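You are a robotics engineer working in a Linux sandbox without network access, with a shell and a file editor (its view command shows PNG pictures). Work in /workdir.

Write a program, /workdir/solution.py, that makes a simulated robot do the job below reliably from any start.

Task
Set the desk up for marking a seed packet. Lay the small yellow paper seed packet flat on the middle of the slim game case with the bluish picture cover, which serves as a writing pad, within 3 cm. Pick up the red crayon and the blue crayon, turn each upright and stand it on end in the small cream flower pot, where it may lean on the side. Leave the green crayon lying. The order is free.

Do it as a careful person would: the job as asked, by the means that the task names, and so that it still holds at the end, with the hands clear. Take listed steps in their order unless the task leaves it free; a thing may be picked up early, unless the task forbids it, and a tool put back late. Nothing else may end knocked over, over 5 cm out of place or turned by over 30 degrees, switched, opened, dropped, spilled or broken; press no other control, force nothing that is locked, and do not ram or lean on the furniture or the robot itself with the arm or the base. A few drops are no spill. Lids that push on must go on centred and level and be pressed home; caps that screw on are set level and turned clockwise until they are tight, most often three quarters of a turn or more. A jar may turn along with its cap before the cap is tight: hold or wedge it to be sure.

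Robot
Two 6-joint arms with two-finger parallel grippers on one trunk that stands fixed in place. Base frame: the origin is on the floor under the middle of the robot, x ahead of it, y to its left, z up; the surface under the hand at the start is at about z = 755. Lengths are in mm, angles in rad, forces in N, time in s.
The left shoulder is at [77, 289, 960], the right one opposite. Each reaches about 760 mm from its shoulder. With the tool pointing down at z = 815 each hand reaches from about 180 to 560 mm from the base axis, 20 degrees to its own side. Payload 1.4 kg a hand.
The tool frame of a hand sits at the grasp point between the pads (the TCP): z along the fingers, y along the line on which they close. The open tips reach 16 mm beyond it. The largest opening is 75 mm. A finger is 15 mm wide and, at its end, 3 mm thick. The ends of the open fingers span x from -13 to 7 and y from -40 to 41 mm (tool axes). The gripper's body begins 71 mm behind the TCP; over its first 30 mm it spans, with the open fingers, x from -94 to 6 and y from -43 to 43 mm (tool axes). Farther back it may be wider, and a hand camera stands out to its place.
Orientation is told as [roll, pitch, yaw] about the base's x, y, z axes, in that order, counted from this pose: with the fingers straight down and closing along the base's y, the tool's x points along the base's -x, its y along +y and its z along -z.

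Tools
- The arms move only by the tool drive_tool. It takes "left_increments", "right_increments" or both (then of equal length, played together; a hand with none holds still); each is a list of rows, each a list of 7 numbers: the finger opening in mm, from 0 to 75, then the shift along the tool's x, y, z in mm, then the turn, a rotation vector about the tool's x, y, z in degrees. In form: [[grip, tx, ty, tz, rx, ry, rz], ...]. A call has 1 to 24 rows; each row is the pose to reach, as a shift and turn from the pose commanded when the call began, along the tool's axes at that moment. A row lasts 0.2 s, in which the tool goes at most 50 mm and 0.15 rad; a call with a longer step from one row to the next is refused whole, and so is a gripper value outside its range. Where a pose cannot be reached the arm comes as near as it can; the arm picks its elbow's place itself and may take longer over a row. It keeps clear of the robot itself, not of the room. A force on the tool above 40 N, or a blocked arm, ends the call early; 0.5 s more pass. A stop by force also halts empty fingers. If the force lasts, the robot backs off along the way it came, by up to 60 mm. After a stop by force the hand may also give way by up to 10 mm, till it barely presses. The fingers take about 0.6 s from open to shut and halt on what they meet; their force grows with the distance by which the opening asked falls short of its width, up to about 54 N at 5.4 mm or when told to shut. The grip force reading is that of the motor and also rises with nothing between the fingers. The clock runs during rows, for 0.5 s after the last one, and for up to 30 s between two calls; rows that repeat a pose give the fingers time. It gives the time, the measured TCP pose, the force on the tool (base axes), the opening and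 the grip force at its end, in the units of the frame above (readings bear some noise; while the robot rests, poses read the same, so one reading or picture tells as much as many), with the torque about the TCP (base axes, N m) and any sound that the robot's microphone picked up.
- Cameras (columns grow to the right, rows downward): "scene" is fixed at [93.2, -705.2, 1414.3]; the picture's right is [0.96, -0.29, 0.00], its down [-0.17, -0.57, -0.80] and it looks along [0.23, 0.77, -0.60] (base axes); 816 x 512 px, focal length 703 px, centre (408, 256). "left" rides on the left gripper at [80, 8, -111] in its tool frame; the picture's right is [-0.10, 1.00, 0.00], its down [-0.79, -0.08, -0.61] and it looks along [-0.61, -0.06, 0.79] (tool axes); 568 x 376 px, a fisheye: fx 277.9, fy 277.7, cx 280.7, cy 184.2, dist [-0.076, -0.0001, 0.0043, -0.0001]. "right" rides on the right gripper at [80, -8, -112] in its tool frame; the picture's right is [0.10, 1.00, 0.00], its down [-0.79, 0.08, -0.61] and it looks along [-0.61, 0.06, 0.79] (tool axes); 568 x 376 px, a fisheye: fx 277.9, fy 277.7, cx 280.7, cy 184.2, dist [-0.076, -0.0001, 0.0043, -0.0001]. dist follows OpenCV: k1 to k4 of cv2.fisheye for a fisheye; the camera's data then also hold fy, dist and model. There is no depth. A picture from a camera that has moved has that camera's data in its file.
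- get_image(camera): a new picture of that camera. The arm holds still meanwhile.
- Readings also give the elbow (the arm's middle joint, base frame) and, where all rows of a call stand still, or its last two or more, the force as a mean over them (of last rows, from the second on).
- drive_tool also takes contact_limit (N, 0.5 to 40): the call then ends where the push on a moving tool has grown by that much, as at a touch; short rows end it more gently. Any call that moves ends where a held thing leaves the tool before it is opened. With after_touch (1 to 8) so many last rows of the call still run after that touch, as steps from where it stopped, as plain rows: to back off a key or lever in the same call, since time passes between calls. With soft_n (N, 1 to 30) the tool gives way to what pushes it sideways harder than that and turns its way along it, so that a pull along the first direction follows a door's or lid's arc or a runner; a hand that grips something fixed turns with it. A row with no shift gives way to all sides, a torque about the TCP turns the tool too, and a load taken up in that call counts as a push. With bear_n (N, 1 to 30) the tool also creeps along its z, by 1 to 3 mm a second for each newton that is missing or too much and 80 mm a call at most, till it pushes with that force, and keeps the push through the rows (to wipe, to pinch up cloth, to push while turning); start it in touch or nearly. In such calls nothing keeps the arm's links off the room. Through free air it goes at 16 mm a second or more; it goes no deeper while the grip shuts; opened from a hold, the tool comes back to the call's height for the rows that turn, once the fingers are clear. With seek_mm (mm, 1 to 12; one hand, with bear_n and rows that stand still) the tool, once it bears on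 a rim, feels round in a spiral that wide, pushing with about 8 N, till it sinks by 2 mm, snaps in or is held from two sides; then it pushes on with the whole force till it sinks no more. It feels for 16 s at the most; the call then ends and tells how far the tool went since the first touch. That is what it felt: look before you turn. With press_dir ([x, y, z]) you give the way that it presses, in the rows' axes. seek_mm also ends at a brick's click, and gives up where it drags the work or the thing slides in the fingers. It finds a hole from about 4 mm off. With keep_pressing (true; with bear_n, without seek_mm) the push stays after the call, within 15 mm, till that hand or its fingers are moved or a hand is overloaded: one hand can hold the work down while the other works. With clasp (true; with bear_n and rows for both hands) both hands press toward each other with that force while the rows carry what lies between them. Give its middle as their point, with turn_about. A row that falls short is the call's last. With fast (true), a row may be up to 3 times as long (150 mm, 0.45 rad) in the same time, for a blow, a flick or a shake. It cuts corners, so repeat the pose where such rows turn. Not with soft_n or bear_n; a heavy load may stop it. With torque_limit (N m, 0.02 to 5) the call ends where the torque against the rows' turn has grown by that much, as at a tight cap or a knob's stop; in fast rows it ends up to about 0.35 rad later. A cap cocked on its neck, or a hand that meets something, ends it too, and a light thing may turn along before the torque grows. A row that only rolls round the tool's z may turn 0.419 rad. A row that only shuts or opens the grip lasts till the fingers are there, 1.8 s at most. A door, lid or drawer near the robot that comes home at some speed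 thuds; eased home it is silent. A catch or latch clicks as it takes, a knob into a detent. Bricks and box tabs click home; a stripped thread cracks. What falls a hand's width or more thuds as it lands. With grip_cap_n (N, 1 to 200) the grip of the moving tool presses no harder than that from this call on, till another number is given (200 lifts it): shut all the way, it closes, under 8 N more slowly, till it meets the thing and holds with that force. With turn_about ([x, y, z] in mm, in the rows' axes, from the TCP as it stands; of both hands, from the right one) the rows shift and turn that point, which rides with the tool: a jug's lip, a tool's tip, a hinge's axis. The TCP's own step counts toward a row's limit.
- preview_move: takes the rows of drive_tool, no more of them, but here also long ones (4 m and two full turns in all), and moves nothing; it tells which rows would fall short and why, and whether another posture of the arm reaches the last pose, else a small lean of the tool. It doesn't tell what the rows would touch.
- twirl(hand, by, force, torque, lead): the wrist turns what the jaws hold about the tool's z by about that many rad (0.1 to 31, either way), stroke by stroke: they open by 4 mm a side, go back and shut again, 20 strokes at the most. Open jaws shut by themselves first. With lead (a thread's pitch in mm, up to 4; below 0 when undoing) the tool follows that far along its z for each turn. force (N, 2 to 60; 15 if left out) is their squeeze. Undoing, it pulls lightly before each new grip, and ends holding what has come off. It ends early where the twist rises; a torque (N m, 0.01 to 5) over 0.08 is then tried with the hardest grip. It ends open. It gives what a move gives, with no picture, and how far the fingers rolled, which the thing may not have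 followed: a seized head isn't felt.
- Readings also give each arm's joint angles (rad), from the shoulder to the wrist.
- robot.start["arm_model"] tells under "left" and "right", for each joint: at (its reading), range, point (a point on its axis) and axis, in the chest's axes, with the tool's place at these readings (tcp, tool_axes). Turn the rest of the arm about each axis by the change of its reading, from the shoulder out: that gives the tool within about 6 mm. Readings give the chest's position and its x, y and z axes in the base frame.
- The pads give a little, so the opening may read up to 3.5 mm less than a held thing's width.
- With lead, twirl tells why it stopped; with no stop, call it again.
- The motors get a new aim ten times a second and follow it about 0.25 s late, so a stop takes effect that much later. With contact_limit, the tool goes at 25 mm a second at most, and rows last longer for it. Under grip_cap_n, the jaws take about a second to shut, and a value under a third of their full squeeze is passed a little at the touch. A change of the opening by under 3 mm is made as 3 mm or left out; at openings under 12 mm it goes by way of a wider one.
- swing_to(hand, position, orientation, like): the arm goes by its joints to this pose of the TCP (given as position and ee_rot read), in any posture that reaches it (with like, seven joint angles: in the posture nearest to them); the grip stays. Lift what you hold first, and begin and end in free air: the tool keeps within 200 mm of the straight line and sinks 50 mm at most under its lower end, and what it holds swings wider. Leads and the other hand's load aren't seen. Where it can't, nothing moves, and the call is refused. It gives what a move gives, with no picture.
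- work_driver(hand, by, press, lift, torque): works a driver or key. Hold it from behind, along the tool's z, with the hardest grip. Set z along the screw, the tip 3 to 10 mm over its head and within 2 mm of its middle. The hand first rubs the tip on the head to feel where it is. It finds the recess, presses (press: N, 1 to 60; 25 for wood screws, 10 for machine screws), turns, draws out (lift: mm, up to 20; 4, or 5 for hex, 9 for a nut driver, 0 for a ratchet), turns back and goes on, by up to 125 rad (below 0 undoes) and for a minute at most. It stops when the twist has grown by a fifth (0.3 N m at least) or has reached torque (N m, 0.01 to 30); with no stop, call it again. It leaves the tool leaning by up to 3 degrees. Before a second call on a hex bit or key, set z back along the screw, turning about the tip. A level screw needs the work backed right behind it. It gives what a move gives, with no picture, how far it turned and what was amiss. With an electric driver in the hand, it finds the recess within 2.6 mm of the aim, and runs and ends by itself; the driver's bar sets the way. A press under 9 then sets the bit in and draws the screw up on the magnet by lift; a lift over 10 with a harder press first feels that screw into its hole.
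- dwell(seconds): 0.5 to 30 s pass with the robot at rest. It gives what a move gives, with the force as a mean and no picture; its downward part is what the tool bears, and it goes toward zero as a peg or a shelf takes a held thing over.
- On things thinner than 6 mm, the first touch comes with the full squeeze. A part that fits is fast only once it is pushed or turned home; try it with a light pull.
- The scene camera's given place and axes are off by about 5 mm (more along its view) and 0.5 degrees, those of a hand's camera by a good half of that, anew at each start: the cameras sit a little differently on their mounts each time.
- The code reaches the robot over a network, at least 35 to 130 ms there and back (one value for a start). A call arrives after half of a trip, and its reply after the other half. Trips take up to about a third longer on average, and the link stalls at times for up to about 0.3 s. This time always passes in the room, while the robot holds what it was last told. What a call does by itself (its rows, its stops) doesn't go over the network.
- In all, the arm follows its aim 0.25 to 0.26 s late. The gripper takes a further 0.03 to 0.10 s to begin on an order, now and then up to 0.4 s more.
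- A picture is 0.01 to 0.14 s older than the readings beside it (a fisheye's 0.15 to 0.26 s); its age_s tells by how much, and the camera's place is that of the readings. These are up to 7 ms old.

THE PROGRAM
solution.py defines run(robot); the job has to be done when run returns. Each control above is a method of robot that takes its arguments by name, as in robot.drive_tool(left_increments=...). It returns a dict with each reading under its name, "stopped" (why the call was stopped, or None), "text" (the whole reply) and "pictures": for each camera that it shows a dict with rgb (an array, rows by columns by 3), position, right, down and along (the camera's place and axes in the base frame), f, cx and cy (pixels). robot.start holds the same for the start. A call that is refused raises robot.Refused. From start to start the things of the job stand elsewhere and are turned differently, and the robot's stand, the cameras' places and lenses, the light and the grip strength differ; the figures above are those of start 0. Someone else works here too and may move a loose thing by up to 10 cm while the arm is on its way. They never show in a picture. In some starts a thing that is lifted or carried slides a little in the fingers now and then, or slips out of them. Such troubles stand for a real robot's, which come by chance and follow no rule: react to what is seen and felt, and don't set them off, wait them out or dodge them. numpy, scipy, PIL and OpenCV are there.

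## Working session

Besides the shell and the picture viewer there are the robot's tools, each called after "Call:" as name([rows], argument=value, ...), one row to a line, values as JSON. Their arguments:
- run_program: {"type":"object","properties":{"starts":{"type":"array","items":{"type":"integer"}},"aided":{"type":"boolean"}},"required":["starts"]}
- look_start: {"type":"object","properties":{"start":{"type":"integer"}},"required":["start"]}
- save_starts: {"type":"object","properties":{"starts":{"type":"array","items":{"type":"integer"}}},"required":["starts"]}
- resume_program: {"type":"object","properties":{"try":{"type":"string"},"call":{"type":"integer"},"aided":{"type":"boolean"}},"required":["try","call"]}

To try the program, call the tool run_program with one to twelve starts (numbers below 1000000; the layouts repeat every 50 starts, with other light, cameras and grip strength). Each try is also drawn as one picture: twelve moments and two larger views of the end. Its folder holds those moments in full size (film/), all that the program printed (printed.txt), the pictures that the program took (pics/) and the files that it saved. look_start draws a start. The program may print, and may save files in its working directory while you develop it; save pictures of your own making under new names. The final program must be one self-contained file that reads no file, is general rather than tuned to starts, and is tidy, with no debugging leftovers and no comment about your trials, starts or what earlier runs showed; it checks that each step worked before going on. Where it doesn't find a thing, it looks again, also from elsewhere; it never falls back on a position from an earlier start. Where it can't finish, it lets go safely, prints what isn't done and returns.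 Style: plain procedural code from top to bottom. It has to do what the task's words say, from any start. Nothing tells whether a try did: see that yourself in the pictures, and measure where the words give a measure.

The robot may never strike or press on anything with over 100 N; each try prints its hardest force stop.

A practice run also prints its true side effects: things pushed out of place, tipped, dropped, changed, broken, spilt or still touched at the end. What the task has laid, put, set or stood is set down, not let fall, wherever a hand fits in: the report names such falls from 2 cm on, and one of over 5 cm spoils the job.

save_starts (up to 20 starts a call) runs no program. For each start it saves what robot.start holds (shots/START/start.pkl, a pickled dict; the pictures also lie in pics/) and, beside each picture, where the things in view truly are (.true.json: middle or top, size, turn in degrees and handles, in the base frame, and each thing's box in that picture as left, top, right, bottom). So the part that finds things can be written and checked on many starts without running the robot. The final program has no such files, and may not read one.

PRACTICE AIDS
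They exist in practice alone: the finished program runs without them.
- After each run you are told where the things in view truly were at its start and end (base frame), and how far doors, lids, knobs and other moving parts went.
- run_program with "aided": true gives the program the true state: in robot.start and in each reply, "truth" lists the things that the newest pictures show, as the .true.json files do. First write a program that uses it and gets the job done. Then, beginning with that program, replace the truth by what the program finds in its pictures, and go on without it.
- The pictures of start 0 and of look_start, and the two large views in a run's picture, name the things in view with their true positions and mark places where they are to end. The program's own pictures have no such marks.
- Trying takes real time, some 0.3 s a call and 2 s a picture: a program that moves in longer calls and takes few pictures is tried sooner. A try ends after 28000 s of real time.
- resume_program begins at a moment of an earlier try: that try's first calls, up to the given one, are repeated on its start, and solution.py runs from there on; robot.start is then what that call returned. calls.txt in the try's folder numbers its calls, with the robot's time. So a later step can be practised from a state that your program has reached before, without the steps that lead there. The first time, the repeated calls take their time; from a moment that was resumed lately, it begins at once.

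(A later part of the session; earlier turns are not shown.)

Call:
run_program(starts=[35,36,37,38,39,40])

```text
start 35: the program ran to its end; ended at 163 s after 114 calls; force stops 0; side effects: none; picture: runs/019_start35/film.png
truly, at the start (base frame, mm): seed packet middle [260.0, -107.0, 757.0], turned 45.0 degrees; game case middle [567.0, -48.0, 762.0], turned -6.0 degrees; crayon middle [366.0, -116.0, 759.0], turned -23.0 degrees; old pot top [506.0, 110.0, 759.0], turned 131.0 degrees; crayon middle [271.0, 93.0, 759.0], turned 97.0 degrees; crayon middle [323.0, 180.0, 759.0], turned 180.0 degrees; flower pot middle [506.0, 110.0, 787.0], turned 131.0 degrees; blank photo card middle [300.0, -270.0, 755.0], turned -90.0 degrees; small sponge middle [240.0, 370.0, 771.0]; blank photo card middle [300.0, -360.0, 755.0], turned -90.0 degrees; photo printer power button middle [610.0, -265.0, 822.0], slid to -0.0 (shut 0.0, open 2.0); photo printer middle [595.0, -350.0, 787.0], turned -90.0 degrees; printer ribbon lid middle [674.0, -350.0, 831.0], turned to -0.0 degrees (shut 0.0, open 100.0); photo printer print button middle [610.0, -435.0, 822.0], slid to -0.0 (shut 0.0, open 2.0); used ribbon cartridge middle [672.0, -350.0, 810.0], turned -90.0 degrees
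truly, at the end (base frame, mm): seed packet middle [564.0, -45.0, 771.0], turned -91.0 degrees; game case middle [560.0, -47.0, 762.0], turned -6.0 degrees; crayon middle [529.0, 123.0, 796.0], turned 25.0 degrees; old pot top [507.0, 110.0, 759.0], turned 132.0 degrees; crayon middle [511.0, 88.0, 795.0], turned -76.0 degrees; small sponge middle [240.0, 370.0, 771.0]; blank photo card middle [300.0, -360.0, 755.0], turned -90.0 degrees; blank photo card middle [300.0, -270.0, 755.0], turned -90.0 degrees; expired card middle [300.0, -610.0, 755.0], turned -90.0 degrees; expired card middle [300.0, -700.0, 755.0], turned -82.0 degrees; crayon middle [323.0, 180.0, 759.0], turned 180.0 degrees; photo printer print button middle [610.0, -435.0, 822.0], slid to -0.0 (shut 0.0, open 2.0); desk lamp middle [561.0, 630.0, 983.0], turned -90.0 degrees; photo printer power button middle [610.0, -265.0, 822.0], slid to -0.0 (shut 0.0, open 2.0); expired card middle [300.0, -790.0, 755.0], turned -74.0 degrees; photo printer middle [595.0, -350.0, 787.0], turned -90.0 degrees
truly, parts that move: photo printer power button slides from 0 (shut) to 2 (open) mm: -0 at the start, -0 to -0 on the way, -0 at the end; printer ribbon lid turns from 0 (shut) to 100 (open) degrees: -0 at the start, -0 to -0 on the way, -0 at the end; photo printer print button slides from 0 (shut) to 2 (open) mm: -0 at the start, -0 to -0 on the way, -0 at the end

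start 36: the program ran to its end; ended at 154 s after 108 calls; force stops 0; side effects: none; picture: runs/019_start36/film.png
truly, at the start (base frame, mm): seed packet middle [294.0, -68.0, 757.0], turned -156.0 degrees; game case middle [560.0, -53.0, 762.0], turned -180.0 degrees; crayon middle [341.0, 45.0, 759.0], turned -139.0 degrees; old pot top [470.0, 122.0, 759.0], turned 62.0 degrees; crayon middle [249.0, 185.0, 759.0], turned 109.0 degrees; crayon middle [323.0, 230.0, 759.0], turned 180.0 degrees; flower pot middle [470.0, 122.0, 787.0], turned 62.0 degrees; blank photo card middle [300.0, -220.0, 755.0], turned -90.0 degrees; blank photo card middle [300.0, -310.0, 755.0], turned -90.0 degrees; small sponge middle [240.0, 420.0, 771.0]; photo printer power button middle [610.0, -215.0, 822.0], slid to -0.0 (shut 0.0, open 2.0); photo printer middle [595.0, -300.0, 787.0], turned -90.0 degrees; printer ribbon lid middle [674.0, -300.0, 831.0], turned to -0.0 degrees (shut 0.0, open 100.0); photo printer print button middle [610.0, -385.0, 822.0], slid to -0.0 (shut 0.0, open 2.0); used ribbon cartridge middle [672.0, -300.0, 810.0], turned -90.0 degrees
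truly, at the end (base frame, mm): seed packet middle [563.0, -52.0, 771.0], turned 90.0 degrees; game case middle [560.0, -53.0, 762.0], turned -180.0 degrees; crayon middle [464.0, 99.0, 796.0], turned -105.0 degrees; old pot top [470.0, 122.0, 759.0], turned 62.0 degrees; crayon middle [492.0, 127.0, 795.0], turned 17.0 degrees; small sponge middle [240.0, 420.0, 771.0]; expired card middle [300.0, -560.0, 755.0], turned -90.0 degrees; blank photo card middle [300.0, -310.0, 755.0], turned -90.0 degrees; crayon middle [323.0, 230.0, 759.0], turned 180.0 degrees; expired card middle [300.0, -650.0, 755.0], turned -82.0 degrees; blank photo card middle [300.0, -220.0, 755.0], turned -90.0 degrees; expired card middle [300.0, -740.0, 755.0], turned -74.0 degrees; photo printer print button middle [610.0, -385.0, 822.0], slid to -0.0 (shut 0.0, open 2.0); flower pot middle [470.0, 122.0, 787.0], turned 62.0 degrees; photos drawer middle [380.0, -620.0, 613.0], slid to 0.0 (shut 0.0, open 351.0)
truly, parts that move: photo printer power button slides from 0 (shut) to 2 (open) mm: -0 at the start, -0 to -0 on the way, -0 at the end; printer ribbon lid turns from 0 (shut) to 100 (open) degrees: -0 at the start, -0 to -0 on the way, -0 at the end; photo printer print button slides from 0 (shut) to 2 (open) mm: -0 at the start, -0 to -0 on the way, -0 at the end; shredder switch slides from 0 (shut) to 14 (open) mm: 0 at the start, 0 to 0 on the way, 0 at the end; photos drawer slides from 0 (shut) to 351 (open) mm: 0 at the start, 0 to 0 on the way, 0 at the end

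start 37: the program ran to its end; ended at 172 s after 126 calls; force stops 0; side effects: none; picture: runs/019_start37/film.png
truly, at the start (base frame, mm): seed packet middle [403.0, -10.0, 757.0], turned -35.0 degrees; game case middle [617.0, 71.0, 762.0], turned -167.0 degrees; crayon middle [352.0, 117.0, 759.0], turned -178.0 degrees; old pot top [440.0, 252.0, 759.0], turned -99.0 degrees; crayon middle [226.0, 190.0, 759.0], turned -145.0 degrees; crayon middle [323.0, 280.0, 759.0], turned 180.0 degrees; flower pot middle [440.0, 252.0, 787.0], turned -99.0 degrees; expired card middle [300.0, -510.0, 755.0], turned -90.0 degrees; expired card middle [300.0, -600.0, 755.0], turned -82.0 degrees; blank photo card middle [300.0, -260.0, 755.0], turned -90.0 degrees; photo printer print button middle [610.0, -335.0, 822.0], slid to -0.0 (shut 0.0, open 2.0); small sponge middle [240.0, 470.0, 771.0]; shredder middle [630.0, -610.0, 875.0], turned -90.0 degrees; shredder switch middle [580.0, -678.0, 1002.0], slid to 0.0 (shut 0.0, open 14.0); shredder bin middle [622.0, -610.0, 823.0], slid to 0.0 (shut 0.0, open 120.0); expired card middle [300.0, -690.0, 755.0], turned -74.0 degrees
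truly, at the end (base frame, mm): seed packet middle [619.0, 64.0, 771.0], turned -30.0 degrees; game case middle [615.0, 66.0, 762.0], turned -167.0 degrees; crayon middle [444.0, 230.0, 795.0], turned -74.0 degrees; old pot top [440.0, 252.0, 759.0], turned -99.0 degrees; crayon middle [460.0, 253.0, 794.0], turned 1.0 degrees; small sponge middle [240.0, 470.0, 771.0]; expired card middle [300.0, -510.0, 755.0], turned -90.0 degrees; expired card middle [300.0, -600.0, 755.0], turned -82.0 degrees; crayon middle [323.0, 280.0, 759.0], turned 180.0 degrees; blank photo card middle [300.0, -260.0, 755.0], turned -90.0 degrees; flower pot middle [440.0, 252.0, 787.0], turned -99.0 degrees; expired card middle [300.0, -690.0, 755.0], turned -74.0 degrees; blank photo card middle [300.0, -170.0, 755.0], turned -90.0 degrees; shredder switch middle [580.0, -678.0, 1002.0], slid to 0.0 (shut 0.0, open 14.0); photos drawer middle [380.0, -570.0, 613.0], slid to 0.0 (shut 0.0, open 351.0); photo printer print button middle [610.0, -335.0, 822.0], slid to -0.0 (shut 0.0, open 2.0)
truly, parts that move: photo printer print button slides from 0 (shut) to 2 (open) mm: -0 at the start, -0 to -0 on the way, -0 at the end; shredder switch slides from 0 (shut) to 14 (open) mm: 0 at the start, 0 to 0 on the way, 0 at the end; shredder bin slides from 0 (shut) to 120 (open) mm: 0 at the start, 0 to 0 on the way, 0 at the end; photo printer power button slides from 0 (shut) to 2 (open) mm: -0 at the start, -0 to -0 on the way, -0 at the end; printer ribbon lid turns from 0 (shut) to 100 (open) degrees: -0 at the start, -0 to -0 on the way, -0 at the end; photos drawer slides from 0 (shut) to 351 (open) mm: 0 at the start, 0 to 0 on the way, 0 at the end

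start 38: the program ran to its end; ended at 119 s after 87 calls; force stops 0; side effects: none; picture: runs/019_start38/film.png
truly, at the start (base frame, mm): seed packet middle [310.0, -187.0, 757.0], turned 136.0 degrees; game case middle [567.0, -85.0, 762.0], turned 2.0 degrees; crayon middle [265.0, -95.0, 759.0], turned 13.0 degrees; old pot top [635.0, 46.0, 759.0], turned -88.0 degrees; crayon middle [387.0, -20.0, 759.0], turned 31.0 degrees; blank photo card middle [350.0, -270.0, 755.0], turned -90.0 degrees; crayon middle [373.0, 180.0, 759.0], turned 180.0 degrees; blank photo card middle [350.0, -360.0, 755.0], turned -90.0 degrees; small sponge middle [290.0, 370.0, 771.0]; flower pot middle [635.0, 46.0, 787.0], turned -88.0 degrees; photo printer power button middle [660.0, -265.0, 822.0], slid to -0.0 (shut 0.0, open 2.0); photo printer middle [645.0, -350.0, 787.0], turned -90.0 degrees; photo printer print button middle [660.0, -435.0, 822.0], slid to -0.0 (shut 0.0, open 2.0); printer ribbon lid middle [724.0, -350.0, 831.0], turned to -0.0 degrees (shut 0.0, open 100.0); expired card middle [350.0, -610.0, 755.0], turned -90.0 degrees; used ribbon cartridge middle [722.0, -350.0, 810.0], turned -90.0 degrees
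truly, at the end (base frame, mm): seed packet middle [570.0, -87.0, 771.0], turned -165.0 degrees; game case middle [567.0, -87.0, 762.0], turned 2.0 degrees; crayon middle [663.0, 45.0, 796.0], turned -16.0 degrees; old pot top [637.0, 48.0, 759.0], turned -82.0 degrees; crayon middle [658.0, 58.0, 795.0], turned 25.0 degrees; small sponge middle [290.0, 370.0, 771.0]; blank photo card middle [350.0, -360.0, 755.0], turned -90.0 degrees; expired card middle [350.0, -610.0, 755.0], turned -90.0 degrees; blank photo card middle [350.0, -270.0, 755.0], turned -90.0 degrees; crayon middle [373.0, 180.0, 759.0], turned 180.0 degrees; expired card middle [350.0, -700.0, 755.0], turned -82.0 degrees; expired card middle [350.0, -790.0, 755.0], turned -74.0 degrees
truly, parts that move: photo printer power button slides from 0 (shut) to 2 (open) mm: -0 at the start, -0 to -0 on the way, -0 at the end; photo printer print button slides from 0 (shut) to 2 (open) mm: -0 at the start, -0 to -0 on the way, -0 at the end; printer ribbon lid turns from 0 (shut) to 100 (open) degrees: -0 at the start, -0 to -0 on the way, -0 at the end

start 39: the program ran to its end; ended at 139 s after 97 calls; force stops 0; side effects: none; picture: runs/019_start39/film.png
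truly, at the start (base frame, mm): seed packet middle [430.0, -30.0, 757.0], turned -105.0 degrees; game case middle [613.0, -107.0, 762.0], turned 154.0 degrees; crayon middle [452.0, -130.0, 759.0], turned -96.0 degrees; old pot top [549.0, 101.0, 759.0], turned -76.0 degrees; crayon middle [251.0, 12.0, 759.0], turned -60.0 degrees; crayon middle [373.0, 180.0, 759.0], turned 180.0 degrees; blank photo card middle [350.0, -270.0, 755.0], turned -90.0 degrees; flower pot middle [549.0, 101.0, 787.0], turned -76.0 degrees; small sponge middle [290.0, 370.0, 771.0]; blank photo card middle [350.0, -360.0, 755.0], turned -90.0 degrees; photo printer power button middle [660.0, -265.0, 822.0], slid to -0.0 (shut 0.0, open 2.0)
truly, at the end (base frame, mm): seed packet middle [621.0, -107.0, 771.0], turned -150.0 degrees; game case middle [613.0, -107.0, 762.0], turned 154.0 degrees; crayon middle [570.0, 112.0, 795.0], turned 24.0 degrees; old pot top [549.0, 101.0, 759.0], turned -76.0 degrees; crayon middle [550.0, 78.0, 795.0], turned -86.0 degrees; small sponge middle [290.0, 370.0, 771.0]; blank photo card middle [350.0, -360.0, 755.0], turned -90.0 degrees; blank photo card middle [350.0, -270.0, 755.0], turned -90.0 degrees; expired card middle [350.0, -610.0, 755.0], turned -90.0 degrees; expired card middle [350.0, -700.0, 755.0], turned -82.0 degrees; crayon middle [373.0, 180.0, 759.0], turned 180.0 degrees; expired card middle [350.0, -790.0, 755.0], turned -74.0 degrees; photo printer print button middle [660.0, -435.0, 822.0], slid to -0.0 (shut 0.0, open 2.0)
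truly, parts that move: photo printer power button slides from 0 (shut) to 2 (open) mm: -0 at the start, -0 to -0 on the way, -0 at the end; printer ribbon lid turns from 0 (shut) to 100 (open) degrees: -0 at the start, -0 to -0 on the way, -0 at the end; photo printer print button slides from 0 (shut) to 2 (open) mm: -0 at the start, -0 to -0 on the way, -0 at the end

start 40: the program ran to its end; ended at 152 s after 110 calls; force stops 0; side effects: none; picture: runs/019_start40/film.png
truly, at the start (base frame, mm): seed packet middle [254.0, -137.0, 757.0], turned -75.0 degrees; game case middle [608.0, -69.0, 762.0], turned -154.0 degrees; crayon middle [383.0, -38.0, 759.0], turned 87.0 degrees; old pot top [318.0, 97.0, 759.0], turned -99.0 degrees; crayon middle [426.0, 210.0, 759.0], turned 35.0 degrees; flower pot middle [318.0, 97.0, 787.0], turned -99.0 degrees; crayon middle [323.0, 230.0, 759.0], turned 180.0 degrees; blank photo card middle [300.0, -220.0, 755.0], turned -90.0 degrees; blank photo card middle [300.0, -310.0, 755.0], turned -90.0 degrees; photo printer power button middle [610.0, -215.0, 822.0], slid to -0.0 (shut 0.0, open 2.0); small sponge middle [240.0, 420.0, 771.0]; photo printer middle [595.0, -300.0, 787.0], turned -90.0 degrees; photo printer print button middle [610.0, -385.0, 822.0], slid to -0.0 (shut 0.0, open 2.0); printer ribbon lid middle [674.0, -300.0, 831.0], turned to -0.0 degrees (shut 0.0, open 100.0); used ribbon cartridge middle [672.0, -300.0, 810.0], turned -90.0 degrees
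truly, at the end (base frame, mm): seed packet middle [614.0, -67.0, 771.0], turned -150.0 degrees; game case middle [608.0, -69.0, 762.0], turned -154.0 degrees; crayon middle [334.0, 112.0, 795.0], turned 45.0 degrees; old pot top [318.0, 97.0, 759.0], turned -99.0 degrees; crayon middle [318.0, 77.0, 794.0], turned -90.0 degrees; small sponge middle [240.0, 420.0, 771.0]; blank photo card middle [300.0, -310.0, 755.0], turned -90.0 degrees; expired card middle [300.0, -560.0, 755.0], turned -90.0 degrees; blank photo card middle [300.0, -220.0, 755.0], turned -90.0 degrees; expired card middle [300.0, -650.0, 755.0], turned -82.0 degrees; crayon middle [323.0, 230.0, 759.0], turned 180.0 degrees; expired card middle [300.0, -740.0, 755.0], turned -74.0 degrees; photo printer print button middle [610.0, -385.0, 822.0], slid to -0.0 (shut 0.0, open 2.0); flower pot middle [318.0, 97.0, 787.0], turned -99.0 degrees; photos drawer middle [380.0, -620.0, 613.0], slid to 0.0 (shut 0.0, open 351.0)
truly, parts that move: photo printer power button slides from 0 (shut) to 2 (open) mm: -0 at the start, -0 to -0 on the way, -0 at the end; photo printer print button slides from 0 (shut) to 2 (open) mm: -0 at the start, -0 to -0 on the way, -0 at the end; printer ribbon lid turns from 0 (shut) to 100 (open) degrees: -0 at the start, -0 to -0 on the way, -0 at the end; desk lamp switch slides from 0 (shut) to 2 (open) mm: -0 at the start, -0 to -0 on the way, -0 at the end; photos drawer slides from 0 (shut) to 351 (open) mm: 0 at the start, 0 to 0 on the way, 0 at the end
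```

```bash
cd /workdir && cmp solution.py final_a.py && echo same && wc -l solution.py && ls runs | tail -8
```

```text
same
1260 solution.py
018_start74
018_start80
019_start35
019_start36
019_start37
019_start38
019_start39
019_start40
```

Call:
run_program(starts=[41,42,43,44,45,46,47,48,49])

```text
start 41: the program ran to its end; ended at 200 s after 139 calls; force stops 0; side effects: none; picture: runs/020_start41/film.png
truly, at the start (base frame, mm): seed packet middle [262.0, -195.0, 757.0], turned 73.0 degrees; game case middle [417.0, -116.0, 762.0], turned 179.0 degrees; crayon middle [287.0, 34.0, 759.0], turned 160.0 degrees; old pot top [485.0, 14.0, 759.0], turned 180.0 degrees; crayon middle [206.0, 89.0, 759.0], turned 140.0 degrees; crayon middle [273.0, 180.0, 759.0], turned 180.0 degrees; blank photo card middle [250.0, -270.0, 755.0], turned -90.0 degrees; flower pot middle [485.0, 14.0, 787.0], turned 180.0 degrees; blank photo card middle [250.0, -360.0, 755.0], turned -90.0 degrees; photo printer power button middle [560.0, -265.0, 822.0], slid to -0.0 (shut 0.0, open 2.0); photo printer middle [545.0, -350.0, 787.0], turned -90.0 degrees; small sponge middle [190.0, 370.0, 771.0]; printer ribbon lid middle [624.0, -350.0, 831.0], turned to -0.0 degrees (shut 0.0, open 100.0); photo printer print button middle [560.0, -435.0, 822.0], slid to -0.0 (shut 0.0, open 2.0); used ribbon cartridge middle [622.0, -350.0, 810.0], turned -90.0 degrees; photo printer plug middle [738.0, -350.0, 865.0], turned -90.0 degrees
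truly, at the end (base frame, mm): seed packet middle [413.0, -116.0, 771.0], turned 90.0 degrees; game case middle [413.0, -116.0, 762.0], turned 179.0 degrees; crayon middle [506.0, 17.0, 795.0], turned 15.0 degrees; old pot top [485.0, 13.0, 759.0], turned -179.0 degrees; crayon middle [486.0, -14.0, 796.0], turned -89.0 degrees; small sponge middle [190.0, 370.0, 771.0]; blank photo card middle [250.0, -360.0, 755.0], turned -90.0 degrees; blank photo card middle [250.0, -270.0, 755.0], turned -90.0 degrees; expired card middle [250.0, -610.0, 755.0], turned -90.0 degrees; crayon middle [273.0, 180.0, 759.0], turned 180.0 degrees; expired card middle [250.0, -700.0, 755.0], turned -82.0 degrees; photo printer print button middle [560.0, -435.0, 822.0], slid to -0.0 (shut 0.0, open 2.0); desk lamp middle [511.0, 630.0, 983.0], turned -90.0 degrees; photo printer power button middle [560.0, -265.0, 822.0], slid to -0.0 (shut 0.0, open 2.0); photo printer middle [545.0, -350.0, 787.0], turned -90.0 degrees; printer ribbon lid middle [624.0, -350.0, 831.0], turned to -0.0 degrees (shut 0.0, open 100.0)
truly, parts that move: photo printer power button slides from 0 (shut) to 2 (open) mm: -0 at the start, -0 to -0 on the way, -0 at the end; printer ribbon lid turns from 0 (shut) to 100 (open) degrees: -0 at the start, -0 to -0 on the way, -0 at the end; photo printer print button slides from 0 (shut) to 2 (open) mm: -0 at the start, -0 to -0 on the way, -0 at the end; desk lamp switch slides from 0 (shut) to 2 (open) mm: -0 at the start, -0 to -0 on the way, -0 at the end

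start 42: the program ran to its end; ended at 121 s after 86 calls; force stops 0; side effects: none; picture: runs/020_start42/film.png
truly, at the start (base frame, mm): seed packet middle [373.0, -101.0, 757.0], turned 167.0 degrees; game case middle [548.0, 5.0, 762.0], turned 84.0 degrees; crayon middle [268.0, 27.0, 759.0], turned 43.0 degrees; old pot top [447.0, 184.0, 759.0], turned -21.0 degrees; crayon middle [352.0, 4.0, 759.0], turned -85.0 degrees; crayon middle [323.0, 180.0, 759.0], turned 180.0 degrees; flower pot middle [447.0, 184.0, 787.0], turned -21.0 degrees; blank photo card middle [300.0, -270.0, 755.0], turned -90.0 degrees; small sponge middle [240.0, 370.0, 771.0]; blank photo card middle [300.0, -360.0, 755.0], turned -90.0 degrees; photo printer power button middle [610.0, -265.0, 822.0], slid to -0.0 (shut 0.0, open 2.0)
truly, at the end (base frame, mm): seed packet middle [552.0, 4.0, 771.0], turned 165.0 degrees; game case middle [551.0, 7.0, 762.0], turned 84.0 degrees; crayon middle [464.0, 202.0, 796.0], turned 45.0 degrees; old pot top [447.0, 184.0, 759.0], turned -21.0 degrees; crayon middle [444.0, 169.0, 793.0], turned -102.0 degrees; small sponge middle [240.0, 370.0, 771.0]; blank photo card middle [300.0, -360.0, 755.0], turned -90.0 degrees; expired card middle [300.0, -610.0, 755.0], turned -90.0 degrees; blank photo card middle [300.0, -270.0, 755.0], turned -90.0 degrees; expired card middle [300.0, -700.0, 755.0], turned -82.0 degrees; crayon middle [323.0, 180.0, 759.0], turned 180.0 degrees; flower pot middle [447.0, 184.0, 787.0], turned -21.0 degrees; expired card middle [300.0, -790.0, 755.0], turned -74.0 degrees; desk lamp middle [561.0, 630.0, 983.0], turned -90.0 degrees
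truly, parts that move: photo printer power button slides from 0 (shut) to 2 (open) mm: -0 at the start, -0 to -0 on the way, -0 at the end; photo printer print button slides from 0 (shut) to 2 (open) mm: -0 at the start, -0 to -0 on the way, -0 at the end; desk lamp switch slides from 0 (shut) to 2 (open) mm: -0 at the start, -0 to -0 on the way, -0 at the end; printer ribbon lid turns from 0 (shut) to 100 (open) degrees: -0 at the start, -0 to -0 on the way, -0 at the end

start 43: the program ran to its end; ended at 164 s after 109 calls; force stops 0; side effects: none; picture: runs/020_start43/film.png
truly, at the start (base frame, mm): seed packet middle [222.0, -79.0, 757.0], turned -159.0 degrees; game case middle [548.0, -78.0, 762.0], turned 164.0 degrees; crayon middle [201.0, 78.0, 759.0], turned -179.0 degrees; old pot top [484.0, 115.0, 759.0], turned -164.0 degrees; crayon middle [199.0, 123.0, 759.0], turned -9.0 degrees; blank photo card middle [250.0, -220.0, 755.0], turned -90.0 degrees; crayon middle [273.0, 230.0, 759.0], turned 180.0 degrees; flower pot middle [484.0, 115.0, 787.0], turned -164.0 degrees; photo printer power button middle [560.0, -215.0, 822.0], slid to -0.0 (shut 0.0, open 2.0); blank photo card middle [250.0, -310.0, 755.0], turned -90.0 degrees; small sponge middle [190.0, 420.0, 771.0]; photo printer middle [545.0, -300.0, 787.0], turned -90.0 degrees; printer ribbon lid middle [624.0, -300.0, 831.0], turned to -0.0 degrees (shut 0.0, open 100.0); used ribbon cartridge middle [622.0, -300.0, 810.0], turned -90.0 degrees; photo printer print button middle [560.0, -385.0, 822.0], slid to -0.0 (shut 0.0, open 2.0)
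truly, at the end (base frame, mm): seed packet middle [549.0, -84.0, 771.0], turned -45.0 degrees; game case middle [544.0, -84.0, 762.0], turned 164.0 degrees; crayon middle [484.0, 137.0, 795.0], turned 92.0 degrees; old pot top [483.0, 115.0, 759.0], turned -163.0 degrees; crayon middle [505.0, 121.0, 795.0], turned 19.0 degrees; small sponge middle [190.0, 420.0, 771.0]; blank photo card middle [250.0, -310.0, 755.0], turned -90.0 degrees; expired card middle [250.0, -560.0, 755.0], turned -90.0 degrees; crayon middle [273.0, 230.0, 759.0], turned 180.0 degrees; blank photo card middle [250.0, -220.0, 755.0], turned -90.0 degrees; expired card middle [250.0, -650.0, 755.0], turned -82.0 degrees; photo printer print button middle [560.0, -385.0, 822.0], slid to -0.0 (shut 0.0, open 2.0); expired card middle [250.0, -740.0, 755.0], turned -74.0 degrees; desk lamp middle [511.0, 680.0, 983.0], turned -90.0 degrees; shredder middle [580.0, -660.0, 875.0], turned -90.0 degrees; photo printer middle [545.0, -300.0, 787.0], turned -90.0 degrees
truly, parts that move: photo printer power button slides from 0 (shut) to 2 (open) mm: -0 at the start, -0 to -0 on the way, -0 at the end; printer ribbon lid turns from 0 (shut) to 100 (open) degrees: -0 at the start, -0 to -0 on the way, -0 at the end; photo printer print button slides from 0 (shut) to 2 (open) mm: -0 at the start, -0 to -0 on the way, -0 at the end; desk lamp switch slides from 0 (shut) to 2 (open) mm: -0 at the start, -0 to -0 on the way, -0 at the end; shredder bin slides from 0 (shut) to 120 (open) mm: 0 at the start, 0 to 0 on the way, 0 at the end

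start 44: the program ran to its end; ended at 128 s after 94 calls; force stops 0; side effects: none; picture: runs/020_start44/film.png
truly, at the start (base frame, mm): seed packet middle [303.0, -171.0, 757.0], turned 168.0 degrees; game case middle [578.0, -98.0, 762.0], turned -6.0 degrees; crayon middle [381.0, -69.0, 759.0], turned 93.0 degrees; crayon middle [323.0, 82.0, 759.0], turned -99.0 degrees; flower pot middle [438.0, 74.0, 787.0], turned 37.0 degrees; crayon middle [272.0, 180.0, 759.0], turned -180.0 degrees; blank photo card middle [250.0, -270.0, 755.0], turned -90.0 degrees; blank photo card middle [250.0, -360.0, 755.0], turned -90.0 degrees; photo printer power button middle [560.0, -265.0, 822.0], slid to -0.0 (shut 0.0, open 2.0); small sponge middle [190.0, 370.0, 771.0]; photo printer middle [545.0, -350.0, 787.0], turned -90.0 degrees; printer ribbon lid middle [624.0, -350.0, 831.0], turned to -0.0 degrees (shut 0.0, open 100.0); used ribbon cartridge middle [622.0, -350.0, 810.0], turned -90.0 degrees; photo printer print button middle [560.0, -435.0, 822.0], slid to -0.0 (shut 0.0, open 2.0)
truly, at the end (base frame, mm): seed packet middle [576.0, -96.0, 771.0], turned 90.0 degrees; game case middle [572.0, -97.0, 762.0], turned -6.0 degrees; crayon middle [442.0, 94.0, 794.0], turned 90.0 degrees; old pot top [438.0, 74.0, 759.0], turned 37.0 degrees; crayon middle [434.0, 54.0, 795.0], turned -105.0 degrees; small sponge middle [190.0, 370.0, 771.0]; blank photo card middle [250.0, -360.0, 755.0], turned -90.0 degrees; expired card middle [250.0, -610.0, 755.0], turned -90.0 degrees; blank photo card middle [250.0, -270.0, 755.0], turned -90.0 degrees; expired card middle [250.0, -700.0, 755.0], turned -82.0 degrees; crayon middle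 [272.0, 180.0, 759.0], turned -180.0 degrees; photo printer print button middle [560.0, -435.0, 822.0], slid to -0.0 (shut 0.0, open 2.0); desk lamp middle [510.0, 630.0, 983.0], turned -90.0 degrees; photo printer power button middle [560.0, -265.0, 822.0], slid to -0.0 (shut 0.0, open 2.0); photo printer middle [545.0, -350.0, 787.0], turned -90.0 degrees; expired card middle [250.0, -790.0, 755.0], turned -74.0 degrees
truly, parts that move: photo printer power button slides from 0 (shut) to 2 (open) mm: -0 at the start, -0 to -0 on the way, -0 at the end; printer ribbon lid turns from 0 (shut) to 100 (open) degrees: -0 at the start, -0 to -0 on the way, -0 at the end; photo printer print button slides from 0 (shut) to 2 (open) mm: -0 at the start, -0 to -0 on the way, -0 at the end; desk lamp switch slides from 0 (shut) to 2 (open) mm: -0 at the start, -0 to -0 on the way, -0 at the end

start 45: the program ran to its end; ended at 154 s after 117 calls; force stops 0; side effects: none; picture: runs/020_start45/film.png
truly, at the start (base frame, mm): seed packet middle [376.0, -142.0, 757.0], turned 0.0 degrees; game case middle [533.0, -20.0, 762.0], turned 173.0 degrees; crayon middle [304.0, 126.0, 759.0], turned -71.0 degrees; old pot top [409.0, 250.0, 759.0], turned 12.0 degrees; crayon middle [237.0, 182.0, 759.0], turned -125.0 degrees; flower pot middle [409.0, 250.0, 787.0], turned 12.0 degrees; crayon middle [273.0, 280.0, 759.0], turned 180.0 degrees; expired card middle [250.0, -510.0, 755.0], turned -90.0 degrees; shredder middle [580.0, -610.0, 875.0], turned -90.0 degrees; photo printer print button middle [560.0, -335.0, 822.0], slid to -0.0 (shut 0.0, open 2.0); expired card middle [250.0, -600.0, 755.0], turned -82.0 degrees; shredder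 switch middle [530.0, -678.0, 1002.0], slid to 0.0 (shut 0.0, open 14.0); shredder bin middle [572.0, -610.0, 823.0], slid to 0.0 (shut 0.0, open 120.0); blank photo card middle [250.0, -260.0, 755.0], turned -90.0 degrees; small sponge middle [190.0, 470.0, 771.0]; expired card middle [250.0, -690.0, 755.0], turned -74.0 degrees
truly, at the end (base frame, mm): seed packet middle [533.0, -22.0, 771.0], turned 30.0 degrees; game case middle [534.0, -20.0, 762.0], turned 173.0 degrees; crayon middle [407.0, 232.0, 793.0], turned -84.0 degrees; old pot top [409.0, 250.0, 759.0], turned 12.0 degrees; crayon middle [430.0, 246.0, 795.0], turned -14.0 degrees; small sponge middle [190.0, 470.0, 771.0]; expired card middle [250.0, -510.0, 755.0], turned -90.0 degrees; crayon middle [273.0, 280.0, 759.0], turned 180.0 degrees; expired card middle [250.0, -600.0, 755.0], turned -82.0 degrees; blank photo card middle [250.0, -260.0, 755.0], turned -90.0 degrees; flower pot middle [409.0, 250.0, 787.0], turned 12.0 degrees; expired card middle [250.0, -690.0, 755.0], turned -74.0 degrees; blank photo card middle [250.0, -170.0, 755.0], turned -90.0 degrees; shredder switch middle [530.0, -678.0, 1002.0], slid to 0.0 (shut 0.0, open 14.0); shredder middle [580.0, -610.0, 875.0], turned -90.0 degrees; shredder bin middle [572.0, -610.0, 823.0], slid to 0.0 (shut 0.0, open 120.0)
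truly, parts that move: photo printer print button slides from 0 (shut) to 2 (open) mm: -0 at the start, -0 to -0 on the way, -0 at the end; shredder switch slides from 0 (shut) to 14 (open) mm: 0 at the start, 0 to 0 on the way, 0 at the end; shredder bin slides from 0 (shut) to 120 (open) mm: 0 at the start, 0 to 0 on the way, 0 at the end; photo printer power button slides from 0 (shut) to 2 (open) mm: -0 at the start, -0 to -0 on the way, -0 at the end; printer ribbon lid turns from 0 (shut) to 100 (open) degrees: -0 at the start, -0 to -0 on the way, -0 at the end

start 46: the program ran to its end; ended at 155 s after 110 calls; force stops 0; side effects: none; picture: runs/020_start46/film.png
truly, at the start (base frame, mm): seed packet middle [312.0, -102.0, 757.0], turned 109.0 degrees; game case middle [609.0, -146.0, 762.0], turned -8.0 degrees; crayon middle [242.0, 29.0, 759.0], turned 99.0 degrees; old pot top [506.0, 80.0, 759.0], turned -124.0 degrees; crayon middle [396.0, 42.0, 759.0], turned -179.0 degrees; blank photo card middle [350.0, -270.0, 755.0], turned -90.0 degrees; crayon middle [372.0, 180.0, 759.0], turned -180.0 degrees; blank photo card middle [350.0, -360.0, 755.0], turned -90.0 degrees; flower pot middle [506.0, 80.0, 787.0], turned -124.0 degrees; small sponge middle [290.0, 370.0, 771.0]; photo printer power button middle [660.0, -265.0, 822.0], slid to -0.0 (shut 0.0, open 2.0)
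truly, at the end (base frame, mm): seed packet middle [607.0, -147.0, 771.0], turned 15.0 degrees; game case middle [609.0, -146.0, 762.0], turned -8.0 degrees; crayon middle [514.0, 100.0, 795.0], turned 75.0 degrees; old pot top [506.0, 80.0, 759.0], turned -124.0 degrees; crayon middle [506.0, 58.0, 795.0], turned -92.0 degrees; small sponge middle [290.0, 370.0, 771.0]; blank photo card middle [350.0, -360.0, 755.0], turned -90.0 degrees; blank photo card middle [350.0, -270.0, 755.0], turned -90.0 degrees; expired card middle [350.0, -610.0, 755.0], turned -90.0 degrees; expired card middle [350.0, -700.0, 755.0], turned -82.0 degrees; crayon middle [372.0, 180.0, 759.0], turned -180.0 degrees; expired card middle [350.0, -790.0, 755.0], turned -74.0 degrees
truly, parts that move: photo printer power button slides from 0 (shut) to 2 (open) mm: -0 at the start, -0 to -0 on the way, -0 at the end; printer ribbon lid turns from 0 (shut) to 100 (open) degrees: -0 at the start, -0 to -0 on the way, -0 at the end; photo printer print button slides from 0 (shut) to 2 (open) mm: -0 at the start, -0 to -0 on the way, -0 at the end

start 47: the program ran to its end; ended at 232 s after 161 calls; force stops 0; side effects: none; picture: runs/020_start47/film.png
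truly, at the start (base frame, mm): seed packet middle [315.0, -162.0, 757.0], turned 164.0 degrees; game case middle [711.0, -94.0, 762.0], turned 9.0 degrees; crayon middle [355.0, -74.0, 759.0], turned 179.0 degrees; old pot top [668.0, 157.0, 759.0], turned -168.0 degrees; crayon middle [544.0, 107.0, 759.0], turned 166.0 degrees; blank photo card middle [400.0, -220.0, 755.0], turned -90.0 degrees; blank photo card middle [400.0, -310.0, 755.0], turned -90.0 degrees; crayon middle [423.0, 230.0, 759.0], turned 180.0 degrees; small sponge middle [340.0, 420.0, 771.0]; photo printer power button middle [710.0, -215.0, 822.0], slid to -0.0 (shut 0.0, open 2.0); flower pot middle [668.0, 157.0, 787.0], turned -168.0 degrees; expired card middle [400.0, -560.0, 755.0], turned -90.0 degrees; photo printer middle [695.0, -300.0, 787.0], turned -90.0 degrees
truly, at the end (base frame, mm): seed packet middle [716.0, -94.0, 771.0], turned -165.0 degrees; game case middle [716.0, -94.0, 762.0], turned 9.0 degrees; crayon middle [691.0, 153.0, 796.0], turned -30.0 degrees; old pot top [666.0, 157.0, 759.0], turned -169.0 degrees; crayon middle [677.0, 138.0, 795.0], turned -75.0 degrees; small sponge middle [340.0, 420.0, 771.0]; expired card middle [400.0, -560.0, 755.0], turned -90.0 degrees; blank photo card middle [400.0, -310.0, 755.0], turned -90.0 degrees; expired card middle [400.0, -650.0, 755.0], turned -82.0 degrees; crayon middle [423.0, 230.0, 759.0], turned 180.0 degrees; blank photo card middle [400.0, -220.0, 755.0], turned -90.0 degrees; expired card middle [400.0, -740.0, 755.0], turned -74.0 degrees
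truly, parts that move: photo printer power button slides from 0 (shut) to 2 (open) mm: -0 at the start, -0 to -0 on the way, -0 at the end; printer ribbon lid turns from 0 (shut) to 100 (open) degrees: -0 at the start, -0 to -0 on the way, -0 at the end

start 48: the program ran to its end; ended at 123 s after 95 calls; force stops 0; side effects: chest seeds item doesn't lie flat; seed packet was let fall 2 cm into its place; picture: runs/020_start48/film.png
truly, at the start (base frame, mm): seed packet middle [280.0, -119.0, 757.0], turned -70.0 degrees; game case middle [519.0, -80.0, 762.0], turned 175.0 degrees; crayon middle [309.0, 155.0, 759.0], turned -83.0 degrees; old pot top [629.0, 104.0, 759.0], turned -168.0 degrees; crayon middle [362.0, 70.0, 759.0], turned 68.0 degrees; crayon middle [372.0, 230.0, 759.0], turned -180.0 degrees; blank photo card middle [350.0, -220.0, 755.0], turned -90.0 degrees; small sponge middle [290.0, 420.0, 771.0]; flower pot middle [629.0, 104.0, 787.0], turned -168.0 degrees; blank photo card middle [350.0, -310.0, 755.0], turned -90.0 degrees
truly, at the end (base frame, mm): seed packet middle [417.0, -34.0, 768.0], turned -73.0 degrees; game case middle [519.0, -80.0, 762.0], turned 175.0 degrees; crayon middle [652.0, 99.0, 795.0], turned -11.0 degrees; old pot top [629.0, 104.0, 759.0], turned -168.0 degrees; crayon middle [646.0, 119.0, 795.0], turned 42.0 degrees; small sponge middle [290.0, 420.0, 771.0]; expired card middle [350.0, -560.0, 755.0], turned -90.0 degrees; blank photo card middle [350.0, -310.0, 755.0], turned -90.0 degrees; expired card middle [350.0, -650.0, 755.0], turned -82.0 degrees; crayon middle [372.0, 230.0, 759.0], turned -180.0 degrees; blank photo card middle [350.0, -220.0, 755.0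], turned -90.0 degrees; expired card middle [350.0, -740.0, 755.0], turned -74.0 degrees
truly, parts that move: photo printer power button slides from 0 (shut) to 2 (open) mm: -0 at the start, -0 to -0 on the way, -0 at the end; printer ribbon lid turns from 0 (shut) to 100 (open) degrees: -0 at the start, -0 to -0 on the way, -0 at the end; photo printer print button slides from 0 (shut) to 2 (open) mm: -0 at the start, -0 to -0 on the way, -0 at the end
Not done: the seed packet isn't on the middle of the game case.

start 49: the program ran to its end; ended at 116 s after 88 calls; force stops 0; side effects: none; picture: runs/020_start49/film.png
truly, at the start (base frame, mm): seed packet middle [376.0, -60.0, 757.0], turned 50.0 degrees; game case middle [574.0, -109.0, 762.0], turned -9.0 degrees; crayon middle [285.0, -5.0, 759.0], turned 41.0 degrees; old pot top [605.0, 45.0, 759.0], turned -122.0 degrees; crayon middle [391.0, 59.0, 759.0], turned -18.0 degrees; crayon middle [373.0, 180.0, 759.0], turned 180.0 degrees; blank photo card middle [350.0, -270.0, 755.0], turned -90.0 degrees; blank photo card middle [350.0, -360.0, 755.0], turned -90.0 degrees; small sponge middle [290.0, 370.0, 771.0]; photo printer power button middle [660.0, -265.0, 822.0], slid to -0.0 (shut 0.0, open 2.0); flower pot middle [605.0, 45.0, 787.0], turned -122.0 degrees; photo printer middle [645.0, -350.0, 787.0], turned -90.0 degrees; photo printer print button middle [660.0, -435.0, 822.0], slid to -0.0 (shut 0.0, open 2.0); printer ribbon lid middle [724.0, -350.0, 831.0], turned to -0.0 degrees (shut 0.0, open 100.0); used ribbon cartridge middle [722.0, -350.0, 810.0], turned -90.0 degrees
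truly, at the end (base frame, mm): seed packet middle [574.0, -111.0, 771.0], turned 30.0 degrees; game case middle [574.0, -109.0, 762.0], turned -9.0 degrees; crayon middle [628.0, 43.0, 796.0], turned -25.0 degrees; old pot top [604.0, 48.0, 759.0], turned -118.0 degrees; crayon middle [614.0, 65.0, 794.0], turned 70.0 degrees; small sponge middle [290.0, 370.0, 771.0]; blank photo card middle [350.0, -360.0, 755.0], turned -90.0 degrees; blank photo card middle [350.0, -270.0, 755.0], turned -90.0 degrees; expired card middle [350.0, -610.0, 755.0], turned -90.0 degrees; expired card middle [350.0, -700.0, 755.0], turned -82.0 degrees; crayon middle [373.0, 180.0, 759.0], turned 180.0 degrees; expired card middle [350.0, -790.0, 755.0], turned -74.0 degrees
truly, parts that move: photo printer power button slides from 0 (shut) to 2 (open) mm: -0 at the start, -0 to -0 on the way, -0 at the end; photo printer print button slides from 0 (shut) to 2 (open) mm: -0 at the start, -0 to -0 on the way, -0 at the end; printer ribbon lid turns from 0 (shut) to 100 (open) degrees: -0 at the start, -0 to -0 on the way, -0 at the end
```

View /workdir/runs/020_start48/film.png

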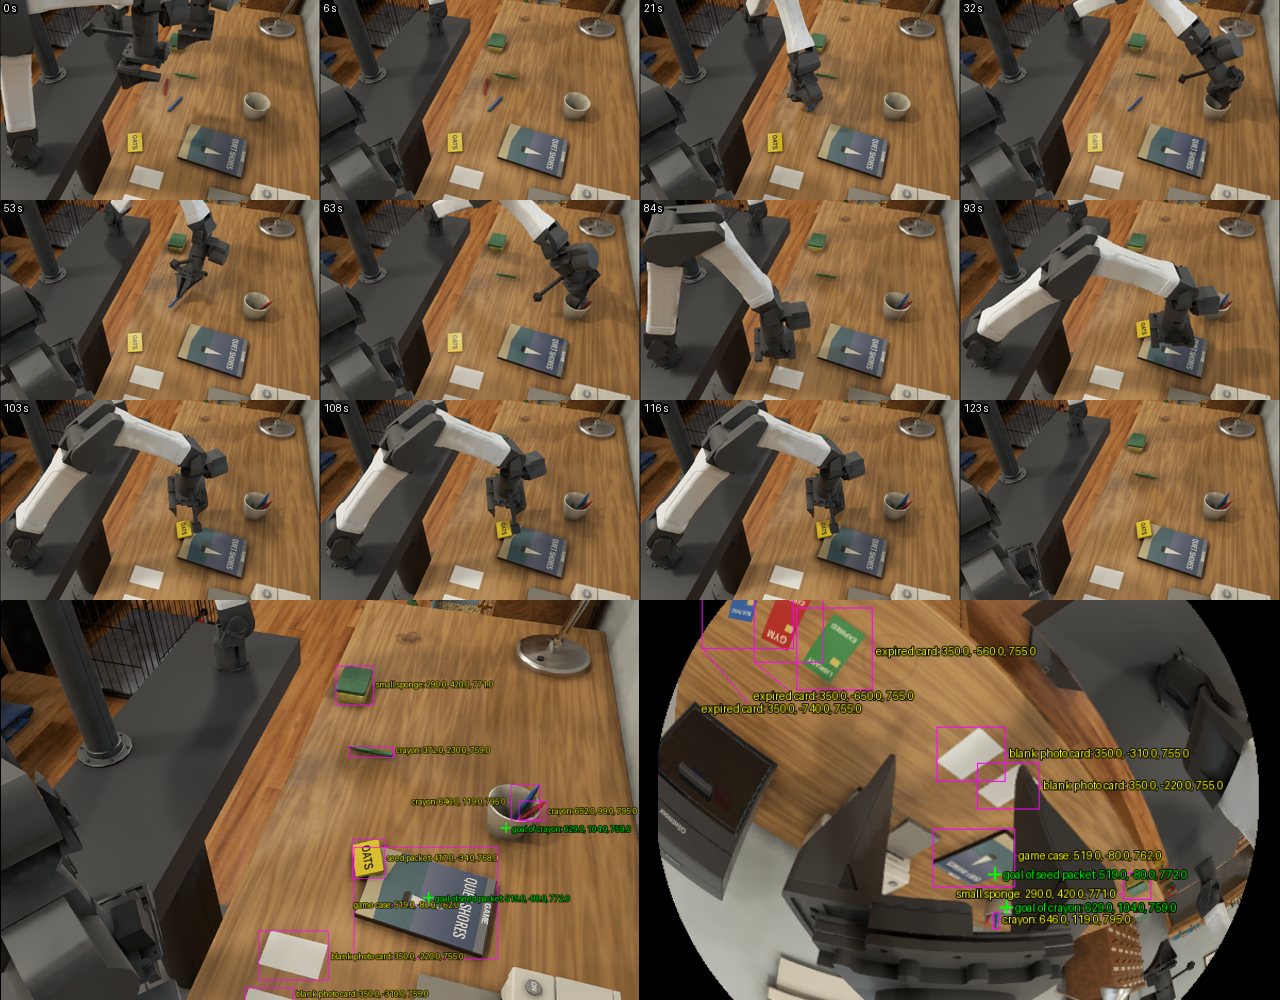

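```bash
cd /workdir && cat runs/020_start48/printed.txt; ls runs/020_start48 runs/020_start48/pics; cut -c1-260 runs/020_start48/calls.txt
```

```text
Not done: the seed packet isn't on the middle of the game case.
runs/020_start48:
calls.txt
film
film.png
pics
printed.txt
solution.py

runs/020_start48/pics:
000_left.json
000_left.png
000_right.json
000_right.png
000_scene.json
000_scene.png
004_scene.json
004_scene.png
006_left.json
006_left.png
008_left.json
008_left.png
018_left.json
018_left.png
019_scene.json
019_scene.png
021_scene.json
021_scene.png
022_left.json
022_left.png
024_left.json
024_left.png
033_left.json
033_left.png
036_left.json
036_left.png
038_left.json
038_left.png
047_left.json
047_left.png
048_scene.json
048_scene.png
050_scene.json
050_scene.png
051_left.json
051_left.png
053_left.json
053_left.png
063_left.json
063_left.png
067_right.json
067_right.png
069_right.json
069_right.png
077_right.json
077_right.png
078_scene.json
078_scene.png
083_scene.json
083_scene.png
087_right.json
087_right.png
088_scene.json
088_scene.png
090_right.json
090_right.png
091_scene.json
091_scene.png
093_right.json
093_right.png
094_scene.json
094_scene.png
096_right.json
096_right.png
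097_scene.json
097_scene.png
099_right.json
099_right.png
100_scene.json
100_scene.png
102_right.json
102_right.png
103_scene.json
103_scene.png
105_right.json
105_right.png
106_scene.json
106_scene.png
1 3.0 s drive_tool
2 6.3 s drive_tool
3 6.3 s get_image
4 10.1 s drive_tool
5 10.1 s get_image
6 11.2 s drive_tool
7 11.3 s get_image
8 12.2 s drive_tool
9 13.0 s drive_tool
10 13.7 s drive_tool
11 15.9 s drive_tool
12 18.2 s drive_tool
13 19.4 s drive_tool
14 20.6 s drive_tool
15 20.6 s get_image
16 20.8 s get_image
17 25.5 s drive_tool
18 25.6 s get_image
19 25.9 s get_image
20 27.2 s drive_tool
21 27.2 s get_image
22 28.5 s drive_tool
23 29.4 s drive_tool
24 30.4 s drive_tool
25 32.4 s drive_tool
26 33.5 s drive_tool
27 35.3 s drive_tool
28 36.7 s drive_tool
29 36.8 s get_image
30 42.1 s drive_tool
31 42.1 s get_image
32 43.5 s drive_tool
33 43.5 s get_image
34 44.5 s drive_tool
35 45.2 s drive_tool
36 46.0 s drive_tool
37 48.2 s drive_tool
38 50.5 s drive_tool
39 51.7 s drive_tool
40 52.7 s drive_tool
41 52.7 s get_image
42 52.9 s get_image
43 57.5 s drive_tool
44 57.5 s get_image
45 57.8 s get_image
46 59.0 s drive_tool
47 59.2 s get_image
48 60.2 s drive_tool
49 61.5 s drive_tool
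50 62.6 s drive_tool
51 64.6 s drive_tool
52 65.8 s drive_tool
53 67.5 s drive_tool
54 68.9 s drive_tool
55 69.0 s get_image
56 73.5 s drive_tool
57 78.0 s drive_tool
58 78.0 s get_image
59 79.1 s drive_tool
60 79.2 s get_image
61 80.1 s drive_tool
62 80.8 s drive_tool
63 81.6 s drive_tool
64 83.8 s drive_tool
65 86.5 s drive_tool
66 87.6 s drive_tool
67 87.7 s get_image
68 87.8 s get_image
69 91.7 s drive_tool
70 92.9 s drive_tool
71 94.5 s drive_tool
72 94.5 s get_image
73 101.0 s drive_tool
74 103.0 s drive_tool
75 103.0 s get_image
76 103.2 s get_image
77 105.4 s drive_tool
78 105.4 s get_image
79 105.6 s get_image
80 107.8 s drive_tool
81 107.8 s get_image
82 108.0 s get_image
83 110.1 s drive_tool
84 110.2 s get_image
85 110.4 s get_image
86 112.9 s drive_tool
87 113.0 s get_image
88 113.2 s get_image
89 115.7 s drive_tool
90 115.8 s get_image
91 116.0 s get_image
92 118.1 s drive_tool
93 118.2 s get_image
94 118.4 s get_image
95 122.8 s drive_tool
```

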